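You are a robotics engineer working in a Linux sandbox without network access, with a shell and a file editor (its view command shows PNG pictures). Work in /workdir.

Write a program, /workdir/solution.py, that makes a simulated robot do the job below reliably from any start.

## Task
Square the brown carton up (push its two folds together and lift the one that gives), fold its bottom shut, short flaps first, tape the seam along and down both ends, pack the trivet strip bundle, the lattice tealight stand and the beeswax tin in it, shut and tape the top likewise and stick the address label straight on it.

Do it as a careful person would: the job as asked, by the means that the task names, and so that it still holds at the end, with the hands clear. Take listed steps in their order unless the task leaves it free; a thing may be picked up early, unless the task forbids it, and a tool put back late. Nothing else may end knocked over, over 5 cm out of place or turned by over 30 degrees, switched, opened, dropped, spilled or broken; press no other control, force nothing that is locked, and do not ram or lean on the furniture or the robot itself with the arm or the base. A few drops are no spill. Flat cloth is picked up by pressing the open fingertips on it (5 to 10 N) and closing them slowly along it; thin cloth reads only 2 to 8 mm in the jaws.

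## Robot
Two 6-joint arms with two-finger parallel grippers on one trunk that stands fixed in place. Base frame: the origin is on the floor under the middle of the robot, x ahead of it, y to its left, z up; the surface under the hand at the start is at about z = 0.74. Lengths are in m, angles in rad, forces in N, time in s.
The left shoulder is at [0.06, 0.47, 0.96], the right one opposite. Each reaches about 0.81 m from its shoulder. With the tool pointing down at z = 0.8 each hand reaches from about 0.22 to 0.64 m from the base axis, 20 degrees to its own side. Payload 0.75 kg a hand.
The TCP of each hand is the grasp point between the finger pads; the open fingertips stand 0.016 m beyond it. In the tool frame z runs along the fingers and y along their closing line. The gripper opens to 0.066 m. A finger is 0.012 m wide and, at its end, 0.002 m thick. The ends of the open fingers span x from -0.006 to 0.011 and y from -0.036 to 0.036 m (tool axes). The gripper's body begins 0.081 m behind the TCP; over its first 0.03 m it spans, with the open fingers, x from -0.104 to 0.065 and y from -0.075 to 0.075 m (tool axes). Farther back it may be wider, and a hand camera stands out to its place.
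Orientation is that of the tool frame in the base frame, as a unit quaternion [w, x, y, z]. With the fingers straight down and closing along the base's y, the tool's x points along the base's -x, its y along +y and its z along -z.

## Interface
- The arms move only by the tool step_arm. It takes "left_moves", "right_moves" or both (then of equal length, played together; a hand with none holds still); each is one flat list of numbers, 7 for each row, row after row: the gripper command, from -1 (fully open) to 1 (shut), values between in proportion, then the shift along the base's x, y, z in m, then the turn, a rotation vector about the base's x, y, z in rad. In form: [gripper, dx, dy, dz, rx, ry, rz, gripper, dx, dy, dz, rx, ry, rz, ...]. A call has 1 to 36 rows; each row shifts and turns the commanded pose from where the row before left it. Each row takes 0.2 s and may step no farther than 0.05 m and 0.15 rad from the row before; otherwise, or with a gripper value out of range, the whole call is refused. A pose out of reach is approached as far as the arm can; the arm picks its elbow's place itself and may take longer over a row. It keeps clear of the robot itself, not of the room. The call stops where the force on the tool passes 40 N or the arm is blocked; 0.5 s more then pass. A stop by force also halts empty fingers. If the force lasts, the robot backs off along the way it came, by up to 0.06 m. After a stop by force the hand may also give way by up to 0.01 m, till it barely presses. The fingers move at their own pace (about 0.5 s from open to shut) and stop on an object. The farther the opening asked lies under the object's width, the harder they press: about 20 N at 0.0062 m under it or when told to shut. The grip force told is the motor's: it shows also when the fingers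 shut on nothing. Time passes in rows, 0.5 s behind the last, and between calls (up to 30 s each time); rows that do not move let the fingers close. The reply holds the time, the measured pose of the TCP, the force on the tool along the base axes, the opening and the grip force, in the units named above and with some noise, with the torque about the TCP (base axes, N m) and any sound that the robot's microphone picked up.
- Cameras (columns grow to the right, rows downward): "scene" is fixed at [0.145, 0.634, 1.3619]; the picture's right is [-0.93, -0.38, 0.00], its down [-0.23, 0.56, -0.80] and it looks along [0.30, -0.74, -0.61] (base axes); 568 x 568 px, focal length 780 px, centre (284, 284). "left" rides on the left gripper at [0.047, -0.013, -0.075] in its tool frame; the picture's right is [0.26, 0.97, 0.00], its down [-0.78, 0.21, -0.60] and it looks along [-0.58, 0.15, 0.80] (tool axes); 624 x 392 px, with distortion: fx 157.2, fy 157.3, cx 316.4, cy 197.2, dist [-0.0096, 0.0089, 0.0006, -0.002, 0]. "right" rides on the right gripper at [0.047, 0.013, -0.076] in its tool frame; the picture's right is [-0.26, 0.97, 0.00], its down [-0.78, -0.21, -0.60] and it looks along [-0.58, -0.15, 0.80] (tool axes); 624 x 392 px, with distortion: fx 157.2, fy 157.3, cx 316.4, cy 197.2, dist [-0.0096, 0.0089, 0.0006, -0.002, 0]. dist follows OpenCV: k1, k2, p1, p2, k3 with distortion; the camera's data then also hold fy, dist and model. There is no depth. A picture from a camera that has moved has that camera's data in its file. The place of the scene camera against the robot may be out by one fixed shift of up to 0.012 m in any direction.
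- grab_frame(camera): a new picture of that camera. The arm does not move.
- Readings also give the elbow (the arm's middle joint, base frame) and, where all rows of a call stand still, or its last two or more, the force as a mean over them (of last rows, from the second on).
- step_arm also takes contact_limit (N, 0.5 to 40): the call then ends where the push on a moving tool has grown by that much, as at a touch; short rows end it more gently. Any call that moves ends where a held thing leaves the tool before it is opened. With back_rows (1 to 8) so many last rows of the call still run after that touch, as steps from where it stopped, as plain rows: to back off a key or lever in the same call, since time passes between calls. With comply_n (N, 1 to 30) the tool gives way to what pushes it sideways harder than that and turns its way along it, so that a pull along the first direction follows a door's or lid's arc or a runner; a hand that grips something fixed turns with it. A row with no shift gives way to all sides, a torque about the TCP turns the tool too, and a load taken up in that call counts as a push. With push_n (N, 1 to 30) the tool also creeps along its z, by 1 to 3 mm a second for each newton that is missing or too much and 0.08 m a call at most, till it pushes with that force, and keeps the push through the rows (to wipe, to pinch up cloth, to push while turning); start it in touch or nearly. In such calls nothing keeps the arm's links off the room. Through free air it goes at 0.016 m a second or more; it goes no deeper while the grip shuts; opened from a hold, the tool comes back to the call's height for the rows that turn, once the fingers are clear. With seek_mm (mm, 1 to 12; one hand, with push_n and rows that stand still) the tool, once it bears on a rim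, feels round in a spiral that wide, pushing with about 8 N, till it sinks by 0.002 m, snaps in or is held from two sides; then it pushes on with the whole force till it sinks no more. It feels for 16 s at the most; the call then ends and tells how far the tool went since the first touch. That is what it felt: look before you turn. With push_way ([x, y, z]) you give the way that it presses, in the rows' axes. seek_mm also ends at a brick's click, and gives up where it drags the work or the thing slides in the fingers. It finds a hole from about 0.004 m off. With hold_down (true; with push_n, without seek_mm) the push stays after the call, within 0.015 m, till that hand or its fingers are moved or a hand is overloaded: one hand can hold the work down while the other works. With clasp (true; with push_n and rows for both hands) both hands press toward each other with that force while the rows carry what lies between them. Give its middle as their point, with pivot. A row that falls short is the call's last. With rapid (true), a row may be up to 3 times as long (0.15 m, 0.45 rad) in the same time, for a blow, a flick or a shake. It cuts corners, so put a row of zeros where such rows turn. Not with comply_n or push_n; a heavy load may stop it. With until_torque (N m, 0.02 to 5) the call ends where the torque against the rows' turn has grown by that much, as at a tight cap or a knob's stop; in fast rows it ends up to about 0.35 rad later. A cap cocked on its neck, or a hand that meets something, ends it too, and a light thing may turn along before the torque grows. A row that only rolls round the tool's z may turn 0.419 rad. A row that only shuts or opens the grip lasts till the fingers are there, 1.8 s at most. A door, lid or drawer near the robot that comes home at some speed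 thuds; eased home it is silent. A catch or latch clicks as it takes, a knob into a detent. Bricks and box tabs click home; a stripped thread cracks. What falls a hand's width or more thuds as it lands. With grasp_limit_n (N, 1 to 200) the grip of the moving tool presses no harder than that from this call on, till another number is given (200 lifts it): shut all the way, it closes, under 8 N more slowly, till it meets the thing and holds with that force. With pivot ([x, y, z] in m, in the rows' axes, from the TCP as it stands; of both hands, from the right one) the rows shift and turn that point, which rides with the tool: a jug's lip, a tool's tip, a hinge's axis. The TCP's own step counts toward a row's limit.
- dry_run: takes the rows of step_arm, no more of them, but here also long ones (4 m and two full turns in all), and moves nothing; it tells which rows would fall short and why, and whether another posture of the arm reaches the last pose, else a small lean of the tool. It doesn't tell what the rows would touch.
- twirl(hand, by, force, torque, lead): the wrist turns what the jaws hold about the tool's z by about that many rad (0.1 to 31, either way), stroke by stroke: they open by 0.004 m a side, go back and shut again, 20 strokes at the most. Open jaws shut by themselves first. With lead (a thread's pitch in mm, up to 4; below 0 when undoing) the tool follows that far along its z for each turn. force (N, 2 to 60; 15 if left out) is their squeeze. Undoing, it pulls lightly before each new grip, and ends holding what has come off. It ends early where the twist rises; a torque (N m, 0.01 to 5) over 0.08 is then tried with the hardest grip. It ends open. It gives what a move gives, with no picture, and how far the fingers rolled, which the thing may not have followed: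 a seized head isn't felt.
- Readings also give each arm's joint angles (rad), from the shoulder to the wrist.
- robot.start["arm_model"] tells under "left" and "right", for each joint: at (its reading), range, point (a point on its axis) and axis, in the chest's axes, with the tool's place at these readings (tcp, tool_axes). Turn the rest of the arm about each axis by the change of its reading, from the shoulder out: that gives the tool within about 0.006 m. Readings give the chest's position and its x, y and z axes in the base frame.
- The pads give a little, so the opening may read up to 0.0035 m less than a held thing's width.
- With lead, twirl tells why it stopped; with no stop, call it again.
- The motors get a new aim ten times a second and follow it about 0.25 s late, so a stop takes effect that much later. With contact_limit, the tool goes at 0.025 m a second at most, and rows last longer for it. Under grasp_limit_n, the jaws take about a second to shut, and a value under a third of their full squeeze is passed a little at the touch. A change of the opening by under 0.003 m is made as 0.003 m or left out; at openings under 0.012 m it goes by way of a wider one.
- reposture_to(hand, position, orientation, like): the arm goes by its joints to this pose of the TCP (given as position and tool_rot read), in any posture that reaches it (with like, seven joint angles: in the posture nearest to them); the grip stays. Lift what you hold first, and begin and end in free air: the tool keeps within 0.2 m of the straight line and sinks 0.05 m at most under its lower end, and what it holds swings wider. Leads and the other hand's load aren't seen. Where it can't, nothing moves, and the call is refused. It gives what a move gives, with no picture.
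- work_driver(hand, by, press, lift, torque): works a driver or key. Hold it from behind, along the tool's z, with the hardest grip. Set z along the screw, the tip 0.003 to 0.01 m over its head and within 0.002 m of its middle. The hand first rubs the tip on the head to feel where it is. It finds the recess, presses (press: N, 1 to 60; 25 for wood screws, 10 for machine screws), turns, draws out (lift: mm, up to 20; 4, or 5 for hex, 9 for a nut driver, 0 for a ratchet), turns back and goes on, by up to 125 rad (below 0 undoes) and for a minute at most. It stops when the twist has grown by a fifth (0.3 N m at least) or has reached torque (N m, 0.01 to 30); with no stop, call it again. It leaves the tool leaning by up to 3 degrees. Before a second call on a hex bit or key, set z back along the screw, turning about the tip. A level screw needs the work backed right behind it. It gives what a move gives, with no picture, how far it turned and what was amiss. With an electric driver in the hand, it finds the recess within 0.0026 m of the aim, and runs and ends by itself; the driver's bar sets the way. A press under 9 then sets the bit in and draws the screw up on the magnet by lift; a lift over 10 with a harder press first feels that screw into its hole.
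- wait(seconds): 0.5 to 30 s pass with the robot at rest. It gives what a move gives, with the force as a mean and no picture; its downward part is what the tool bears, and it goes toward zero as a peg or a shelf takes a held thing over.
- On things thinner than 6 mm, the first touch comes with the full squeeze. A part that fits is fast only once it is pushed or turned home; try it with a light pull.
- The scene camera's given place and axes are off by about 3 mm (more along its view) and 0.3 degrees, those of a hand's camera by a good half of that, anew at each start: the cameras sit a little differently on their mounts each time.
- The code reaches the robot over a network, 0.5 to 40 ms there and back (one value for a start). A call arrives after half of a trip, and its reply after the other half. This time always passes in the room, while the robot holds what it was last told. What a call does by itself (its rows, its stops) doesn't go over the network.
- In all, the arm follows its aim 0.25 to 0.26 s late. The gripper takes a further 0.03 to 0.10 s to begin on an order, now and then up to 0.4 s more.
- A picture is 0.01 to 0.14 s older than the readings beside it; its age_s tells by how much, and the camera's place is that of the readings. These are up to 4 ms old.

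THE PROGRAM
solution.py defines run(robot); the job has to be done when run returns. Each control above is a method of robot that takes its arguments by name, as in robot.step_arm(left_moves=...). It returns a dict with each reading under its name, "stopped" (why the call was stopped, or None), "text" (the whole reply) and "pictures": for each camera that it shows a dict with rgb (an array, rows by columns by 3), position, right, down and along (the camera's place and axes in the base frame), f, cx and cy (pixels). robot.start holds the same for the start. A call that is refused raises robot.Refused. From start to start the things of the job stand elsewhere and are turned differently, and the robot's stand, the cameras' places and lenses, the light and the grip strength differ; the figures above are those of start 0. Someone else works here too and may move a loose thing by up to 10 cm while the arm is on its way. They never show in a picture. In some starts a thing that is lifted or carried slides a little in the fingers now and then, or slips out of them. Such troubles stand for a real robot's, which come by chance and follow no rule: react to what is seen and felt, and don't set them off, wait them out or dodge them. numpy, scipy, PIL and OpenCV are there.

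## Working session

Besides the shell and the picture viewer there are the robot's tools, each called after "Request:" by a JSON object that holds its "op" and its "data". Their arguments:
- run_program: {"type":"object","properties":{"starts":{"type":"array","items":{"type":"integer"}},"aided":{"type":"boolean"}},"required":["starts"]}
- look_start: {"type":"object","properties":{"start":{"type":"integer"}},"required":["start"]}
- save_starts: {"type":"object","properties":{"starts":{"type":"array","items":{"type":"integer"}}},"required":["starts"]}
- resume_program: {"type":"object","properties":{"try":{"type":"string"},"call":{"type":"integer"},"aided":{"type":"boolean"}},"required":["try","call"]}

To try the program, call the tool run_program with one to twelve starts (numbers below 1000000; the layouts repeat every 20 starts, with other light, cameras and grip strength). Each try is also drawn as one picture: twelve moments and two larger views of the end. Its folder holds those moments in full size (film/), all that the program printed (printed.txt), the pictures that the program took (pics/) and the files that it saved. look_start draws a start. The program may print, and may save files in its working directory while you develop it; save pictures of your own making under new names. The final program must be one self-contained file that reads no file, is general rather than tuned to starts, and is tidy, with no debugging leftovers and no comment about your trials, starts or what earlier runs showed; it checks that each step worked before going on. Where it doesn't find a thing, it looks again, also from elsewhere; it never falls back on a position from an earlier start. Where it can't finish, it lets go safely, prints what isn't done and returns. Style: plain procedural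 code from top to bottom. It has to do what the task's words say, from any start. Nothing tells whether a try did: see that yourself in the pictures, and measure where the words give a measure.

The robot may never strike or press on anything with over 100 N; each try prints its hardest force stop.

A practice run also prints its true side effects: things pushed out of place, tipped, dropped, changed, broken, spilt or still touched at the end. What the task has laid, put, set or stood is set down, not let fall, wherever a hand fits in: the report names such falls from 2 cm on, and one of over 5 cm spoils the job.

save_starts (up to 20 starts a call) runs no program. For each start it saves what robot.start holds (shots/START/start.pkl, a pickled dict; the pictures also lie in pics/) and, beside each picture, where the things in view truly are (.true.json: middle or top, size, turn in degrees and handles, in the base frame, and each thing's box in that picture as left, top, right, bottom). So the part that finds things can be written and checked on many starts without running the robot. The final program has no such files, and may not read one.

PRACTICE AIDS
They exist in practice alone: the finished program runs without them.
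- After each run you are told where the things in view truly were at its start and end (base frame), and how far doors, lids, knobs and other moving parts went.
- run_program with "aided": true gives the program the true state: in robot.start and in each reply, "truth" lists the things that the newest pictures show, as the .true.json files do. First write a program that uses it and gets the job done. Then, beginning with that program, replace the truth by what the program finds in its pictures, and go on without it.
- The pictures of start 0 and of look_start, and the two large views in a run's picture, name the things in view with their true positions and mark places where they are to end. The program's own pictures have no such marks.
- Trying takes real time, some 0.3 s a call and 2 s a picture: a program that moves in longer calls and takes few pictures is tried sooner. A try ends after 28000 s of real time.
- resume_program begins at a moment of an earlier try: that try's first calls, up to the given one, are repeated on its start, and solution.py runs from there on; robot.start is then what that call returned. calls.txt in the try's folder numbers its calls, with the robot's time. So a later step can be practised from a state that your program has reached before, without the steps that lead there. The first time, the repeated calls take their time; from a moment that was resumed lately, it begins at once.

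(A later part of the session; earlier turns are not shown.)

View /tmp/m0.png

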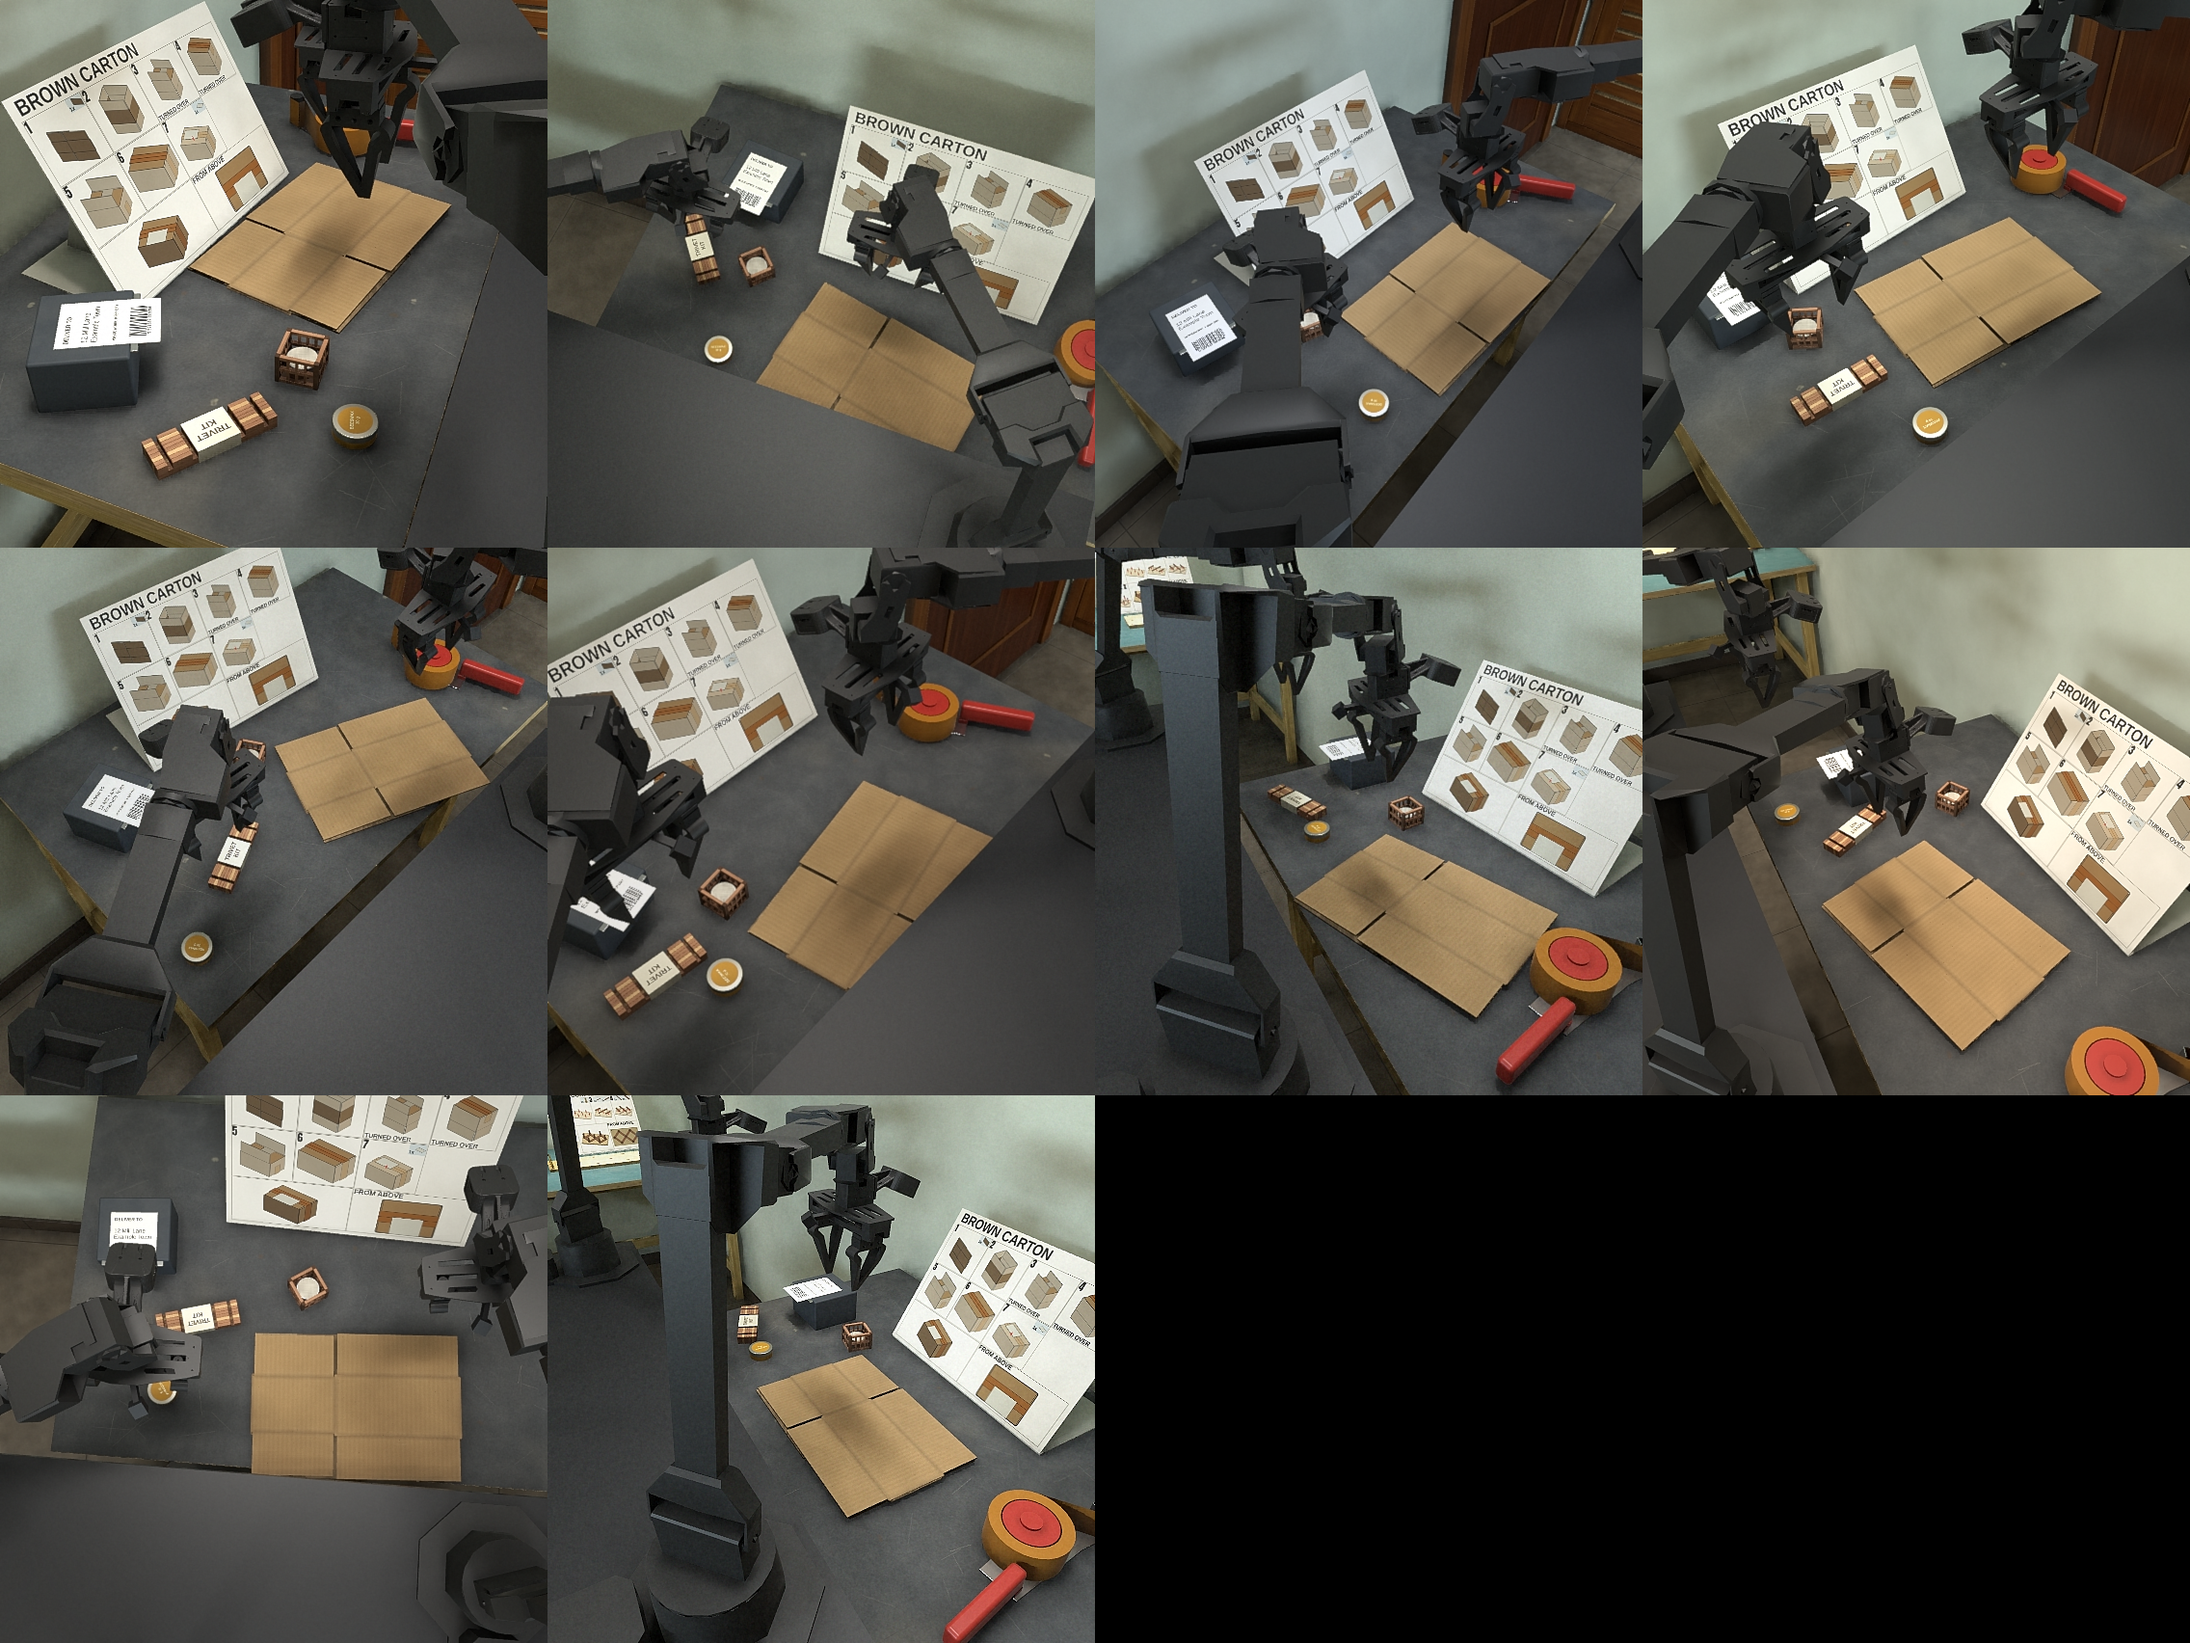

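View /tmp/m1.png

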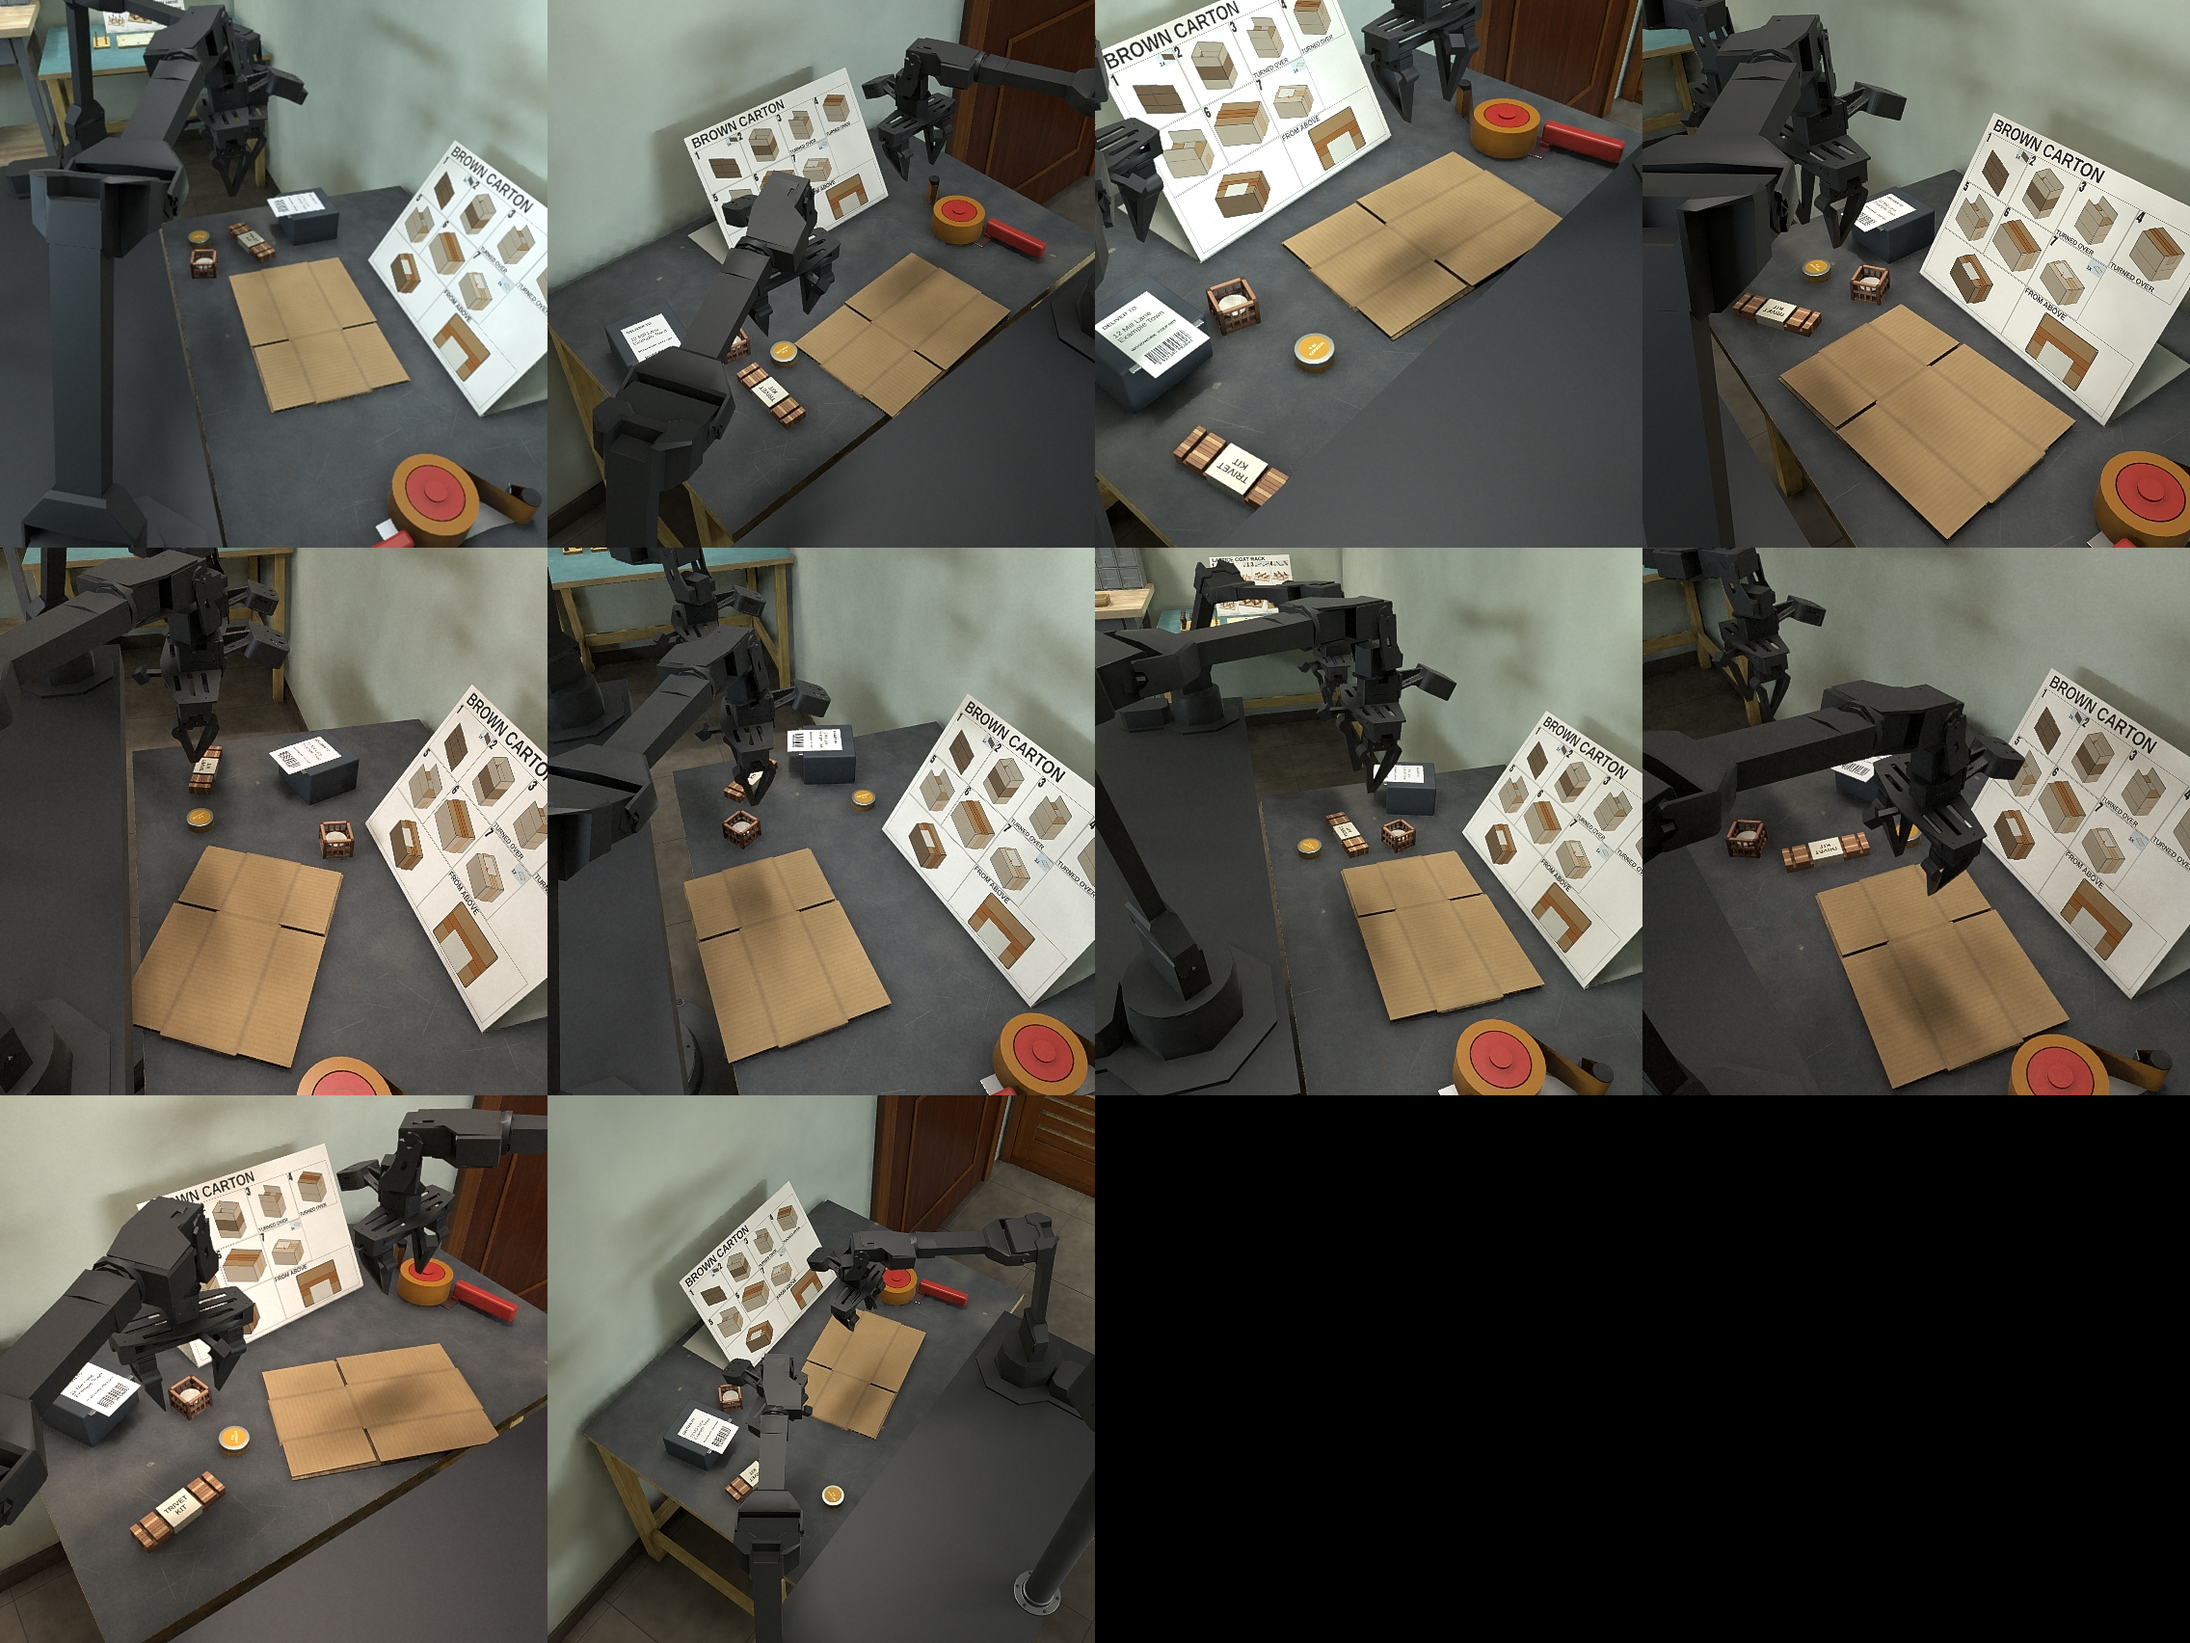

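```bash
cd /workdir; python3 -c "
from PIL import Image
W=Image.new('RGB',(1800,1000))
a=Image.open('shots/0/pics/000_scene.png').crop((0,0,310,320)).resize((930,960),Image.LANCZOS)
W.paste(a,(0,0))
a=Image.open('shots/10/pics/000_scene.png').crop((380,450,568,568)).resize((752,472),Image.LANCZOS)
W.paste(a,(940,0))
a=Image.open('shots/11/pics/000_scene.png').crop((380,170,530,280)).resize((750,550),Image.LANCZOS)
W.paste(a,(940,470))
W.save('/tmp/a.png')
"; cat shots/10/pics/000_scene.true.json; echo; cat shots/2/pics/000_scene.true.json | python3 -c "
import json,sys
for t in json.load(sys.stdin)['things']: print(t)"
```

```text
{"time_s": 0.0, "things": [{"name": "brown carton", "centre": [0.418, -0.13, 0.742], "size": [0.21, 0.101, 0.004], "yaw": 89.0, "tilt": 0, "foot_top_z": [0.74, 0.743], "box": [299, 352, 387, 421]}, {"name": "trivet strip bundle", "centre": [0.376, 0.225, 0.749], "size": [0.14, 0.042, 0.019], "yaw": -73.0, "tilt": 0, "foot_top_z": [0.74, 0.759], "box": [237, 230, 286, 273]}, {"name": "brown carton inside", "top": [0.462, -0.131, 0.813], "size": [0.198, 0.128], "yaw": 89.0}, {"name": "lattice tealight stand", "centre": [0.257, 0.16, 0.76], "size": [0.052, 0.052, 0.04], "yaw": -104.0, "tilt": 0, "foot_top_z": [0.74, 0.78], "box": [197, 258, 226, 289]}, {"name": "beeswax tin", "centre": [0.263, 0.266, 0.75], "size": [0.05, 0.05, 0.02], "yaw": 165.0, "tilt": 0, "foot_top_z": [0.74, 0.76], "box": [195, 239, 218, 258]}, {"name": "address label", "centre": [0.49, 0.25, 0.815], "size": [0.076, 0.114, 0.0], "yaw": -90.0, "tilt": 0, "foot_top_z": [0.814, 0.816], "box": [277, 200, 337, 225]}, {"name": "label feeder", "centre": [0.516, 0.25, 0.777], "size": [0.12, 0.118, 0.075], "yaw": -90.0, "tilt": 0, "foot_top_z": [0.74, 0.815], "box": [286, 194, 352, 255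]}, {"name": "brown carton right top flap", "centre": [0.338, 0.046, 0.744], "handles": [[0.311, 0.046, 0.744]], "moves": "turns", "axis": [0.02, 1.0, 0.03], "pivot": [0.374, 0.045, 0.744], "now": -0.0, "shut_open": [90.0, 0.0]}, {"name": "brown carton back top flap", "centre": [0.334, 0.011, 0.751], "handles": [[0.306, 0.011, 0.751]], "moves": "turns", "axis": [-0.02, -1.0, 0.0], "pivot": [0.369, 0.01, 0.751], "now": 0.0, "shut_open": [90.0, 0.0], "box": [238, 281, 300, 360]}, {"name": "brown carton back wall", "centre": [0.42, 0.01, 0.751], "moves": "turns", "axis": [1.0, -0.02, 0.0], "pivot": [0.422, 0.115, 0.749], "now": 178.0, "shut_open": [90.0, 0.0], "box": [270, 272, 356, 353]}, {"name": "brown carton back bottom flap", "centre": [0.506, 0.008, 0.751], "handles": [[0.534, 0.042, 0.751]], "moves": "turns", "axis": [0.02, 1.0, 0.0], "pivot": [0.47, 0.009, 0.751], "now": 0.0, "shut_open": [90.0, 0.0], "box": [319, 267, 391, 341]}, {"name": "brown carton front top flap", "centre": [0.331, -0.129, 0.742], "handles": [[0.304, -0.129, 0.742]], "moves": "turns", "axis": [0.02, 1.0, 0.0], "pivot": [0.367, -0.13, 0.742], "now": 0.0, "shut_open": [90.0, 0.0], "box": [253, 338, 325, 429]}, {"name": "brown carton left top flap", "centre": [0.335, -0.164, 0.748], "handles": [[0.307, -0.164, 0.748]], "moves": "turns", "axis": [-0.02, -1.0, -0.03], "pivot": [0.37, -0.165, 0.748], "now": 0.0, "shut_open": [90.0, 0.0], "box": [264, 353, 328, 427]}, {"name": "brown carton left wall", "centre": [0.417, -0.165, 0.748], "moves": "turns", "axis": [1.0, -0.02, 0.0], "pivot": [0.418, -0.095, 0.749], "now": 2.0, "shut_open": [90.0, 0.0], "box": [302, 342, 385, 419]}, {"name": "brown carton front bottom flap", "centre": [0.504, -0.132, 0.742], "handles": [[0.531, -0.166, 0.742]], "moves":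 "turns", "axis": [-0.02, -1.0, 0.0], "pivot": [0.468, -0.131, 0.742], "now": 0.0, "shut_open": [90.0, 0.0], "box": [356, 334, 426, 405]}, {"name": "brown carton left bottom flap", "centre": [0.5, -0.167, 0.748], "handles": [[0.527, -0.145, 0.749]], "moves": "turns", "axis": [0.02, 1.0, 0.03], "pivot": [0.464, -0.166, 0.748], "now": 0.0, "shut_open": [90.0, 0.0], "box": [354, 335, 424, 404]}]}
{'name': 'brown carton', 'centre': [0.371, -0.112, 0.742], 'size': [0.21, 0.101, 0.004], 'yaw': -94.0, 'tilt': 0, 'foot_top_z': [0.74, 0.743], 'box': [279, 334, 377, 387]}
{'name': 'trivet strip bundle', 'centre': [0.488, 0.189, 0.749], 'size': [0.14, 0.042, 0.019], 'yaw': 120.0, 'tilt': 0, 'foot_top_z': [0.74, 0.759]}
{'name': 'brown carton inside', 'top': [0.326, -0.11, 0.813], 'size': [0.198, 0.128], 'yaw': -94.0}
{'name': 'lattice tealight stand', 'centre': [0.52, 0.034, 0.76], 'size': [0.052, 0.052, 0.04], 'yaw': -112.0, 'tilt': 0, 'foot_top_z': [0.74, 0.78], 'box': [214, 320, 237, 356]}
{'name': 'beeswax tin', 'centre': [0.327, 0.083, 0.75], 'size': [0.05, 0.05, 0.02], 'yaw': 36.0, 'tilt': 0, 'foot_top_z': [0.74, 0.76], 'box': [273, 403, 305, 437]}
{'name': 'address label', 'centre': [0.62, 0.187, 0.815], 'size': [0.076, 0.114, 0.0], 'yaw': -103.0, 'tilt': 0, 'foot_top_z': [0.814, 0.816], 'box': [74, 306, 147, 375]}
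{'name': 'brown carton left bottom flap', 'centre': [0.291, -0.072, 0.748], 'handles': [[0.262, -0.093, 0.749]], 'moves': 'turns', 'axis': [-0.06, -1.0, 0.03], 'pivot': [0.326, -0.074, 0.748], 'now': 0.0, 'shut_open': [90.0, 0.0], 'box': [323, 334, 406, 409]}
{'name': 'brown carton front bottom flap', 'centre': [0.285, -0.107, 0.742], 'handles': [[0.259, -0.071, 0.742]], 'moves': 'turns', 'axis': [0.06, 1.0, 0.0], 'pivot': [0.32, -0.109, 0.742], 'now': 0.0, 'shut_open': [90.0, 0.0], 'box': [325, 334, 430, 412]}
{'name': 'brown carton left wall', 'centre': [0.373, -0.077, 0.748], 'moves': 'turns', 'axis': [-1.0, 0.06, 0.0], 'pivot': [0.369, -0.147, 0.749], 'now': 2.0, 'shut_open': [90.0, 0.0], 'box': [281, 304, 374, 384]}
{'name': 'brown carton back bottom flap', 'centre': [0.276, -0.247, 0.751], 'handles': [[0.247, -0.279, 0.751]], 'moves': 'turns', 'axis': [-0.06, -1.0, 0.0], 'pivot': [0.312, -0.249, 0.751], 'now': 0.0, 'shut_open': [90.0, 0.0], 'box': [377, 272, 473, 357]}
{'name': 'brown carton back wall', 'centre': [0.362, -0.252, 0.751], 'moves': 'turns', 'axis': [-1.0, 0.06, 0.0], 'pivot': [0.356, -0.357, 0.749], 'now': 178.0, 'shut_open': [90.0, 0.0], 'box': [332, 246, 442, 335]}
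{'name': 'brown carton left top flap', 'centre': [0.455, -0.082, 0.748], 'handles': [[0.482, -0.084, 0.748]], 'moves': 'turns', 'axis': [0.06, 1.0, -0.03], 'pivot': [0.42, -0.08, 0.748], 'now': 0.0, 'shut_open': [90.0, 0.0], 'box': [256, 285, 332, 350]}
{'name': 'brown carton front top flap', 'centre': [0.457, -0.118, 0.742], 'handles': [[0.484, -0.119, 0.742]], 'moves': 'turns', 'axis': [-0.06, -1.0, 0.0], 'pivot': [0.421, -0.115, 0.742], 'now': 0.0, 'shut_open': [90.0, 0.0], 'box': [255, 285, 332, 350]}
{'name': 'label feeder', 'centre': [0.645, 0.181, 0.777], 'size': [0.12, 0.118, 0.075], 'yaw': -103.0, 'tilt': 0, 'foot_top_z': [0.74, 0.815], 'box': [56, 292, 156, 391]}
{'name': 'brown carton back top flap', 'centre': [0.448, -0.257, 0.751], 'handles': [[0.476, -0.259, 0.751]], 'moves': 'turns', 'axis': [0.06, 1.0, 0.0], 'pivot': [0.413, -0.255, 0.751], 'now': 0.0, 'shut_open': [90.0, 0.0], 'box': [305, 231, 398, 302]}
{'name': 'leaflet', 'centre': [0.694, -0.167, 0.873], 'size': [0.42, 0.193, 0.265], 'yaw': -91.0, 'tilt': 0, 'foot_top_z': [0.74, 1.005], 'box': [103, 72, 331, 297]}
```

View /tmp/a.png

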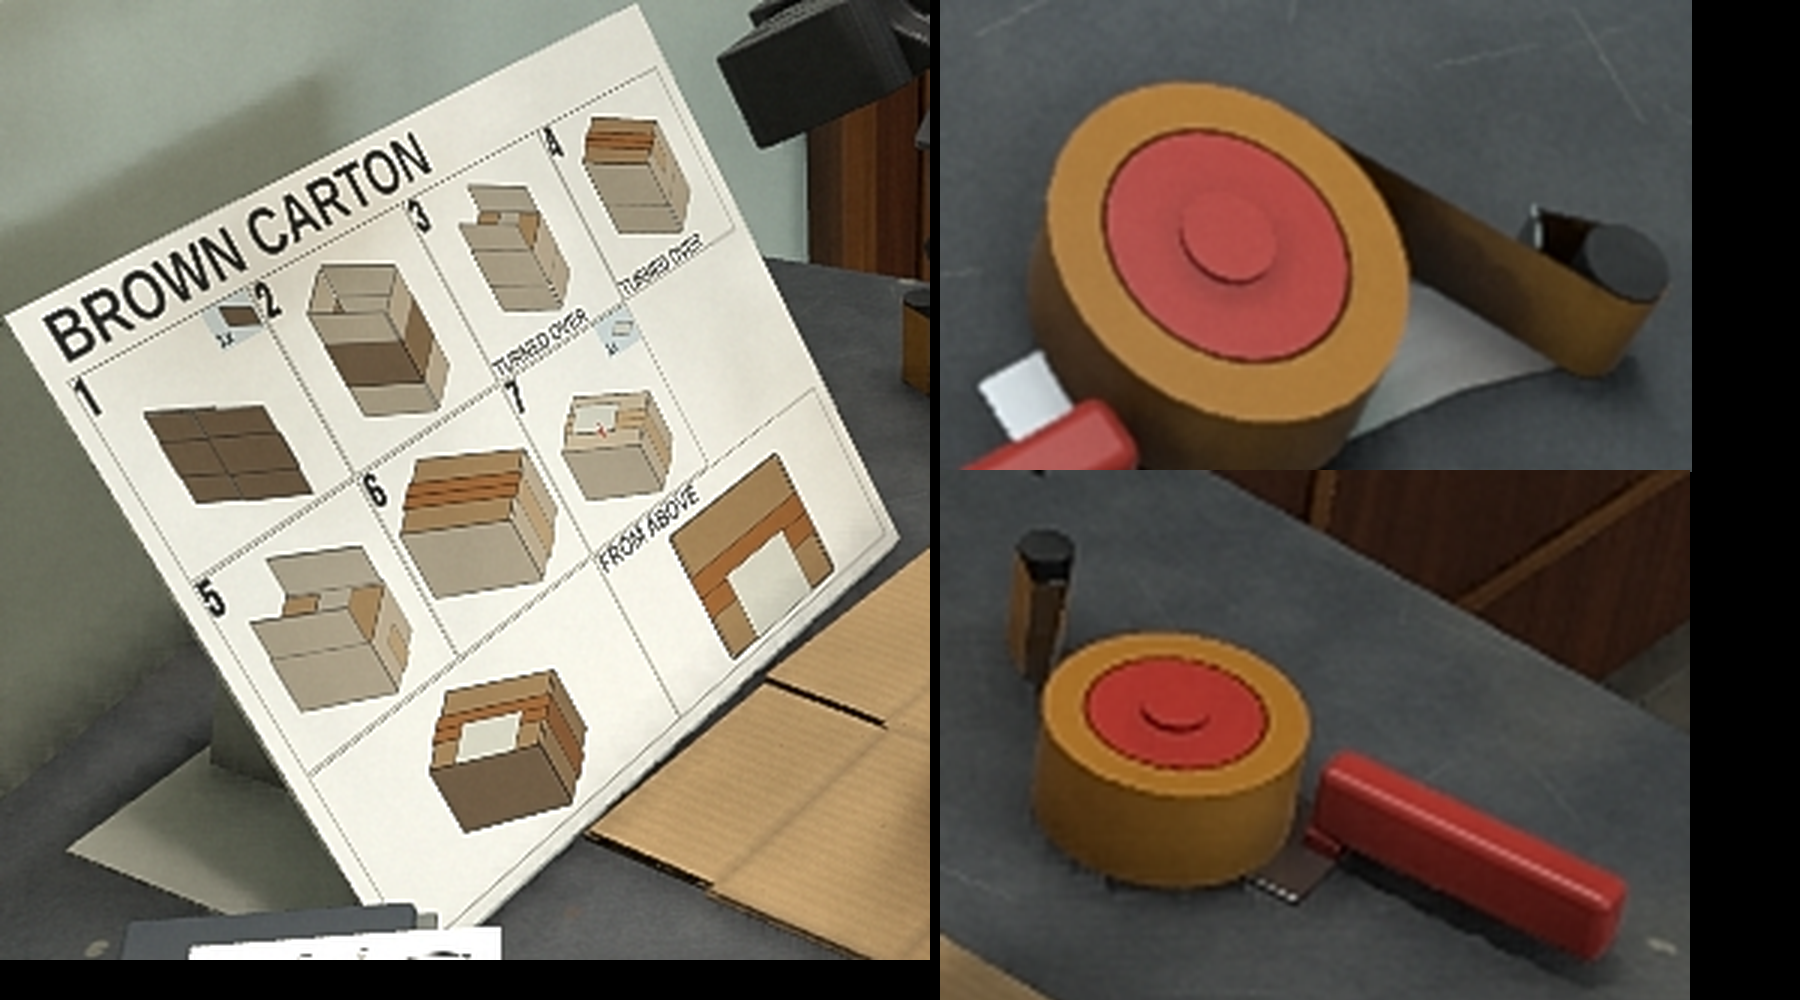

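```bash
mkdir -p /workdir/dev && cd /workdir && cat > dev/lib0.py <<'EOF'
import numpy as np, cv2, time
from scipy.spatial.transform import Rotation as Rot
np.set_printoptions(precision=4, suppress=True, linewidth=160)
def q2R(q): return Rot.from_quat([q[1],q[2],q[3],q[0]]).as_matrix()
def R2q(R):
    x,y,z,w=Rot.from_matrix(R).as_quat(); return [float(w),float(x),float(y),float(z)]
def rv(v): return Rot.from_rotvec(v).as_matrix()
def Rx(a): return rv([np.radians(a),0,0])
def Ry(a): return rv([0,np.radians(a),0])
def Rz(a): return rv([0,0,np.radians(a)])
DOWN=np.diag([-1.,1.,-1.])
S={}
def init(robot):
    S['robot']=robot; r=robot.start; S['r']=r
    for h in ('left','right'):
        S[h]={'p':np.array(r[h+'_position']),'R':q2R(r[h+'_tool_rot']),'g':-1.0}
def meas(h):
    r=S['r']; return np.array(r[h+'_position']),q2R(r[h+'_tool_rot'])
def show(tag=''):
    r=S['r']
    for h in ('left','right'):
        p,R=meas(h)
        print(tag,h,'t',r['time_s'],'p',p,'err',(p-S[h]['p'])*1000,'rot',np.degrees(Rot.from_matrix(R@S[h]['R'].T).as_rotvec()).round(1),'F',r[h+'_force'],'gap',r[h+'_finger_gap'],r['stopped'])
def go(left=None,right=None,step=0.03,turn=0.1,still=0,**kw):
    tg={h:t for h,t in (('left',left),('right',right)) if t is not None}
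    n=1; d={}
    for h,t in tg.items():
        p=S[h]['p'] if t[0] is None else np.array(t[0],float)
        R=S[h]['R'] if len(t)<2 or t[1] is None else t[1]
        g=S[h]['g'] if len(t)<3 or t[2] is None else t[2]
        dp=p-S[h]['p']; dr=Rot.from_matrix(R@S[h]['R'].T).as_rotvec()
        n=max(n,int(np.ceil(np.linalg.norm(dp)/step)),int(np.ceil(np.linalg.norm(dr)/turn)))
        d[h]=(dp,dr,g,p,R)
    rows={h:[[v[2],*(v[0]/n),*(v[1]/n)]]*n+[[v[2],0,0,0,0,0,0]]*still for h,v in d.items()}
    for i in range(0,n+still,36):
        S['r']=S['robot'].step_arm(**{h+'_moves':[float(x) for row in rr[i:i+36] for x in row] for h,rr in rows.items()},**kw)
        if S['r']['stopped']: break
    for h,v in d.items():
        S[h].update(p=v[3],R=v[4],g=v[2])
    return S['r']
EOF
cat dev/lib0.py > solution.py; cat >> solution.py <<'EOF'
def run(robot):
    init(robot); show('start')
    print([m for m in dir(robot) if not m.startswith('_')])
    for i in range(3):
        r=go(right=(S['right']['p']+[0,0,0.03],)); show('up')
        if i==0: print(r['text'], r.keys(), r['pictures'].keys())
        go(right=(S['right']['p']-[0,0,0.03],)); show('down')
    go(right=(None,),still=2); show('still')
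    print(S['r']['text'])
    go(right=([0.42,-0.55,0.98],DOWN),left=([0.45,0.15,0.95],DOWN)); show('a')
    r=robot.grab_frame(camera='right'); print(r['text'],r.keys())
    robot.grab_frame(camera='left')
    go(right=([0.53,-0.53,0.85],DOWN@np.eye(3)),left=([0.5,0.12,0.87],DOWN)); show('b')
    robot.grab_frame(camera='right');robot.grab_frame(camera='left')
    go(right=([0.53,-0.53,0.86],Ry(-34)@DOWN)); show('c')
    robot.grab_frame(camera='right')
    go(right=([0.55,-0.53,0.86],Ry(34)@DOWN)); show('c')
    robot.grab_frame(camera='right')
    go(right=([0.40,-0.55,0.86],Ry(34)@DOWN)); show('c')
    robot.grab_frame(camera='right')
    go(right=([0.45,-0.55,0.95],Ry(34)@DOWN)); show('c')
    r=robot.grab_frame(camera='right')
    print(r.get('truth'))
    r=robot.dry_run(right_moves=[-1,0.5,0,0,0,0,0]); print(r['text'],r.keys())
EOF
```

```text
(no output)
```

Request:
{"op": "run_program", "data": {"starts": [0], "aided": true}}

```text
start 0: the program ran to its end; ended at 20 s after 22 calls; force stops 0; side effects: none; picture: runs/002_start0/film.png
truly, at the start (base frame, m): brown carton middle [0.432, -0.167, 0.742], turned -102.0 degrees; trivet strip bundle middle [0.407, 0.17, 0.749], turned 53.0 degrees; brown carton inside top [0.389, -0.158, 0.813], turned -102.0 degrees; lattice tealight stand middle [0.354, 0.036, 0.76], turned -85.0 degrees; beeswax tin middle [0.269, 0.103, 0.75], turned -73.0 degrees; address label middle [0.556, 0.117, 0.815], turned -61.0 degrees; brown carton left wall middle [0.439, -0.132, 0.748], turned to 2.0 degrees (shut 90.0, open 0.0); brown carton front bottom flap middle [0.348, -0.149, 0.742], turned to 0.0 degrees (shut 90.0, open 0.0); brown carton left bottom flap middle [0.359, -0.116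, 0.748], turned to 0.0 degrees (shut 90.0, open 0.0); brown carton back wall middle [0.404, -0.304, 0.751], turned to 178.0 degrees (shut 90.0, open 0.0); brown carton back bottom flap middle [0.319, -0.286, 0.751], turned to 0.0 degrees (shut 90.0, open 0.0); brown carton left top flap middle [0.52, -0.149, 0.748], turned to 0.0 degrees (shut 90.0, open 0.0); brown carton front top flap middle [0.517, -0.184, 0.742], turned to 0.0 degrees (shut 90.0, open 0.0); brown carton back top flap middle [0.488, -0.321, 0.751], turned to 0.0 degrees (shut 90.0, open 0.0); leaflet middle [0.658, -0.192, 0.873], turned -97.0 degrees; red tape gun middle [0.449, -0.543, 0.769], turned 7.0 degrees
truly, at the end (base frame, m): brown carton middle [0.432, -0.167, 0.742], turned -102.0 degrees; trivet strip bundle middle [0.407, 0.17, 0.749], turned 53.0 degrees; lattice tealight stand middle [0.354, 0.036, 0.76], turned -85.0 degrees; beeswax tin middle [0.269, 0.103, 0.75], turned -73.0 degrees; address label middle [0.556, 0.117, 0.815], turned -61.0 degrees; label feeder middle [0.579, 0.129, 0.777], turned -61.0 degrees; red tape gun middle [0.449, -0.543, 0.769], turned 7.0 degrees; brown carton left wall middle [0.439, -0.132, 0.748], turned to 2.0 degrees (shut 90.0, open 0.0); brown carton left top flap middle [0.52, -0.149, 0.748], turned to 0.0 degrees (shut 90.0, open 0.0); brown carton right wall middle [0.397, -0.338, 0.744], turned to 2.0 degrees (shut 90.0, open 0.0); brown carton left bottom flap middle [0.359, -0.116, 0.748], turned to 0.0 degrees (shut 90.0, open 0.0); brown carton back top flap middle [0.488, -0.321, 0.751], turned to 0.0 degrees (shut 90.0, open 0.0); brown carton back wall middle [0.404, -0.304, 0.751], turned to 178.0 degrees (shut 90.0, open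 0.0); brown carton front top flap middle [0.517, -0.184, 0.742], turned to 0.0 degrees (shut 90.0, open 0.0); brown carton right bottom flap middle [0.316, -0.321, 0.744], turned to -0.0 degrees (shut 90.0, open 0.0); brown carton front bottom flap middle [0.348, -0.149, 0.742], turned to 0.0 degrees (shut 90.0, open 0.0)
truly, parts that move: brown carton left wall turns from 90 (shut) to 0 (open) degrees: 2 at the start, 2 to 2 on the way, 2 at the end; brown carton front bottom flap turns from 90 (shut) to 0 (open) degrees: 0 at the start, 0 to 0 on the way, 0 at the end; brown carton left bottom flap turns from 90 (shut) to 0 (open) degrees: 0 at the start, 0 to 0 on the way, 0 at the end; brown carton back wall turns from 90 (shut) to 0 (open) degrees: 178 at the start, 178 to 178 on the way, 178 at the end; brown carton back bottom flap turns from 90 (shut) to 0 (open) degrees: 0 at the start, 0 to 0 on the way, 0 at the end; brown carton left top flap turns from 90 (shut) to 0 (open) degrees: 0 at the start, 0 to 0 on the way, 0 at the end; brown carton front top flap turns from 90 (shut) to 0 (open) degrees: 0 at the start, 0 to 0 on the way, 0 at the end; brown carton back top flap turns from 90 (shut) to 0 (open) degrees: 0 at the start, 0 to 0 on the way, 0 at the end
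e': [0.05, 0.05, 0.02], 'yaw': -73.0, 'tilt': 0, 'foot_top_z': [0.74, 0.76]}, {'name': 'address label', 'centre': [0.556, 0.117, 0.815], 'size': [0.076, 0.114, 0.0], 'yaw': -61.0, 'tilt': 0, 'foot_top_z': [0.814, 0.816]}, {'name': 'label feeder', 'centre': [0.579, 0.129, 0.777], 'size': [0.12, 0.118, 0.075], 'yaw': -61.0, 'tilt': 0, 'foot_top_z': [0.74, 0.815]}, {'name': 'red tape gun', 'centre': [0.449, -0.543, 0.769], 'size': [0.307, 0.125, 0.058], 'yaw': 7.0, 'tilt': 0, 'foot_top_z': [0.74, 0.798], 'handles': [[0.358, -0.571, 0.769]]}, {'name': 'brown carton left wall', 'centre': [0.439, -0.132, 0.748], 'moves': 'turns', 'axis': [-0.98, 0.2, 0.0], 'pivot': [0.425, -0.201, 0.749], 'now': 2.0, 'shut_open': [90.0, 0.0]}, {'name': 'brown carton right wall', 'centre': [0.397, -0.338, 0.744], 'moves': 'turns', 'axis': [-0.98, 0.2, 0.0], 'pivot': [0.411, -0.27, 0.743], 'now': 2.0, 'shut_open': [90.0, 0.0]}, {'name': 'brown carton left top flap', 'centre': [0.52, -0.149, 0.748], 'handles': [[0.547, -0.155, 0.748]], 'moves': 'turns', 'axis': [0.2, 0.98, -0.03], 'pivot': [0.485, -0.142, 0.748], 'now': 0.0, 'shut_open': [90.0, 0.0]}, {'name': 'brown carton left bottom flap', 'centre': [0.359, -0.116, 0.748], 'handles': [[0.327, -0.132, 0.749]], 'moves': 'turns', 'axis': [-0.2, -0.98, 0.03], 'pivot': [0.394, -0.123, 0.748], 'now': 0.0, 'shut_open': [90.0, 0.0]}, {'name': 'brown carton back top flap', 'centre': [0.488, -0.321, 0.751], 'handles': [[0.515, -0.327, 0.751]], 'moves': 'turns', 'axis': [0.2, 0.98, 0.0], 'pivot': [0.453, -0.314, 0.751], 'now': 0.0, 'shut_open': [90.0, 0.0]}, {'name': 'brown carton back wall', 'centre': [0.404, -0.304, 0.751], 'moves': 'turns', 'axis': [-0.98, 0.2, 0.0], 'pivot': [0.382, -0.407, 0.749], 'now': 178.0, 'shut_open': [90.0, 0.0]}, {'name': 'brown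 carton front top flap', 'centre': [0.517, -0.184, 0.742], 'handles': [[0.543, -0.19, 0.742]], 'moves': 'turns', 'axis': [-0.2, -0.98, 0.0], 'pivot': [0.482, -0.177, 0.742], 'now': 0.0, 'shut_open': [90.0, 0.0]}, {'name': 'brown carton right bottom flap', 'centre': [0.316, -0.321, 0.744], 'handles': [[0.294, -0.294, 0.743]], 'moves': 'turns', 'axis': [0.2, 0.98, -0.03], 'pivot': [0.351, -0.329, 0.744], 'now': -0.0, 'shut_open': [90.0, 0.0]}]
right hand would fall short: row 1 (row 1: joint 5 at its end (1 is at the shoulder); short by 0.435 m and 0.0 rad; no clear posture reaches the last pose from here) dict_keys(['stopped', 'text', 'right hand would fall short', 'truth', 'pictures'])
```

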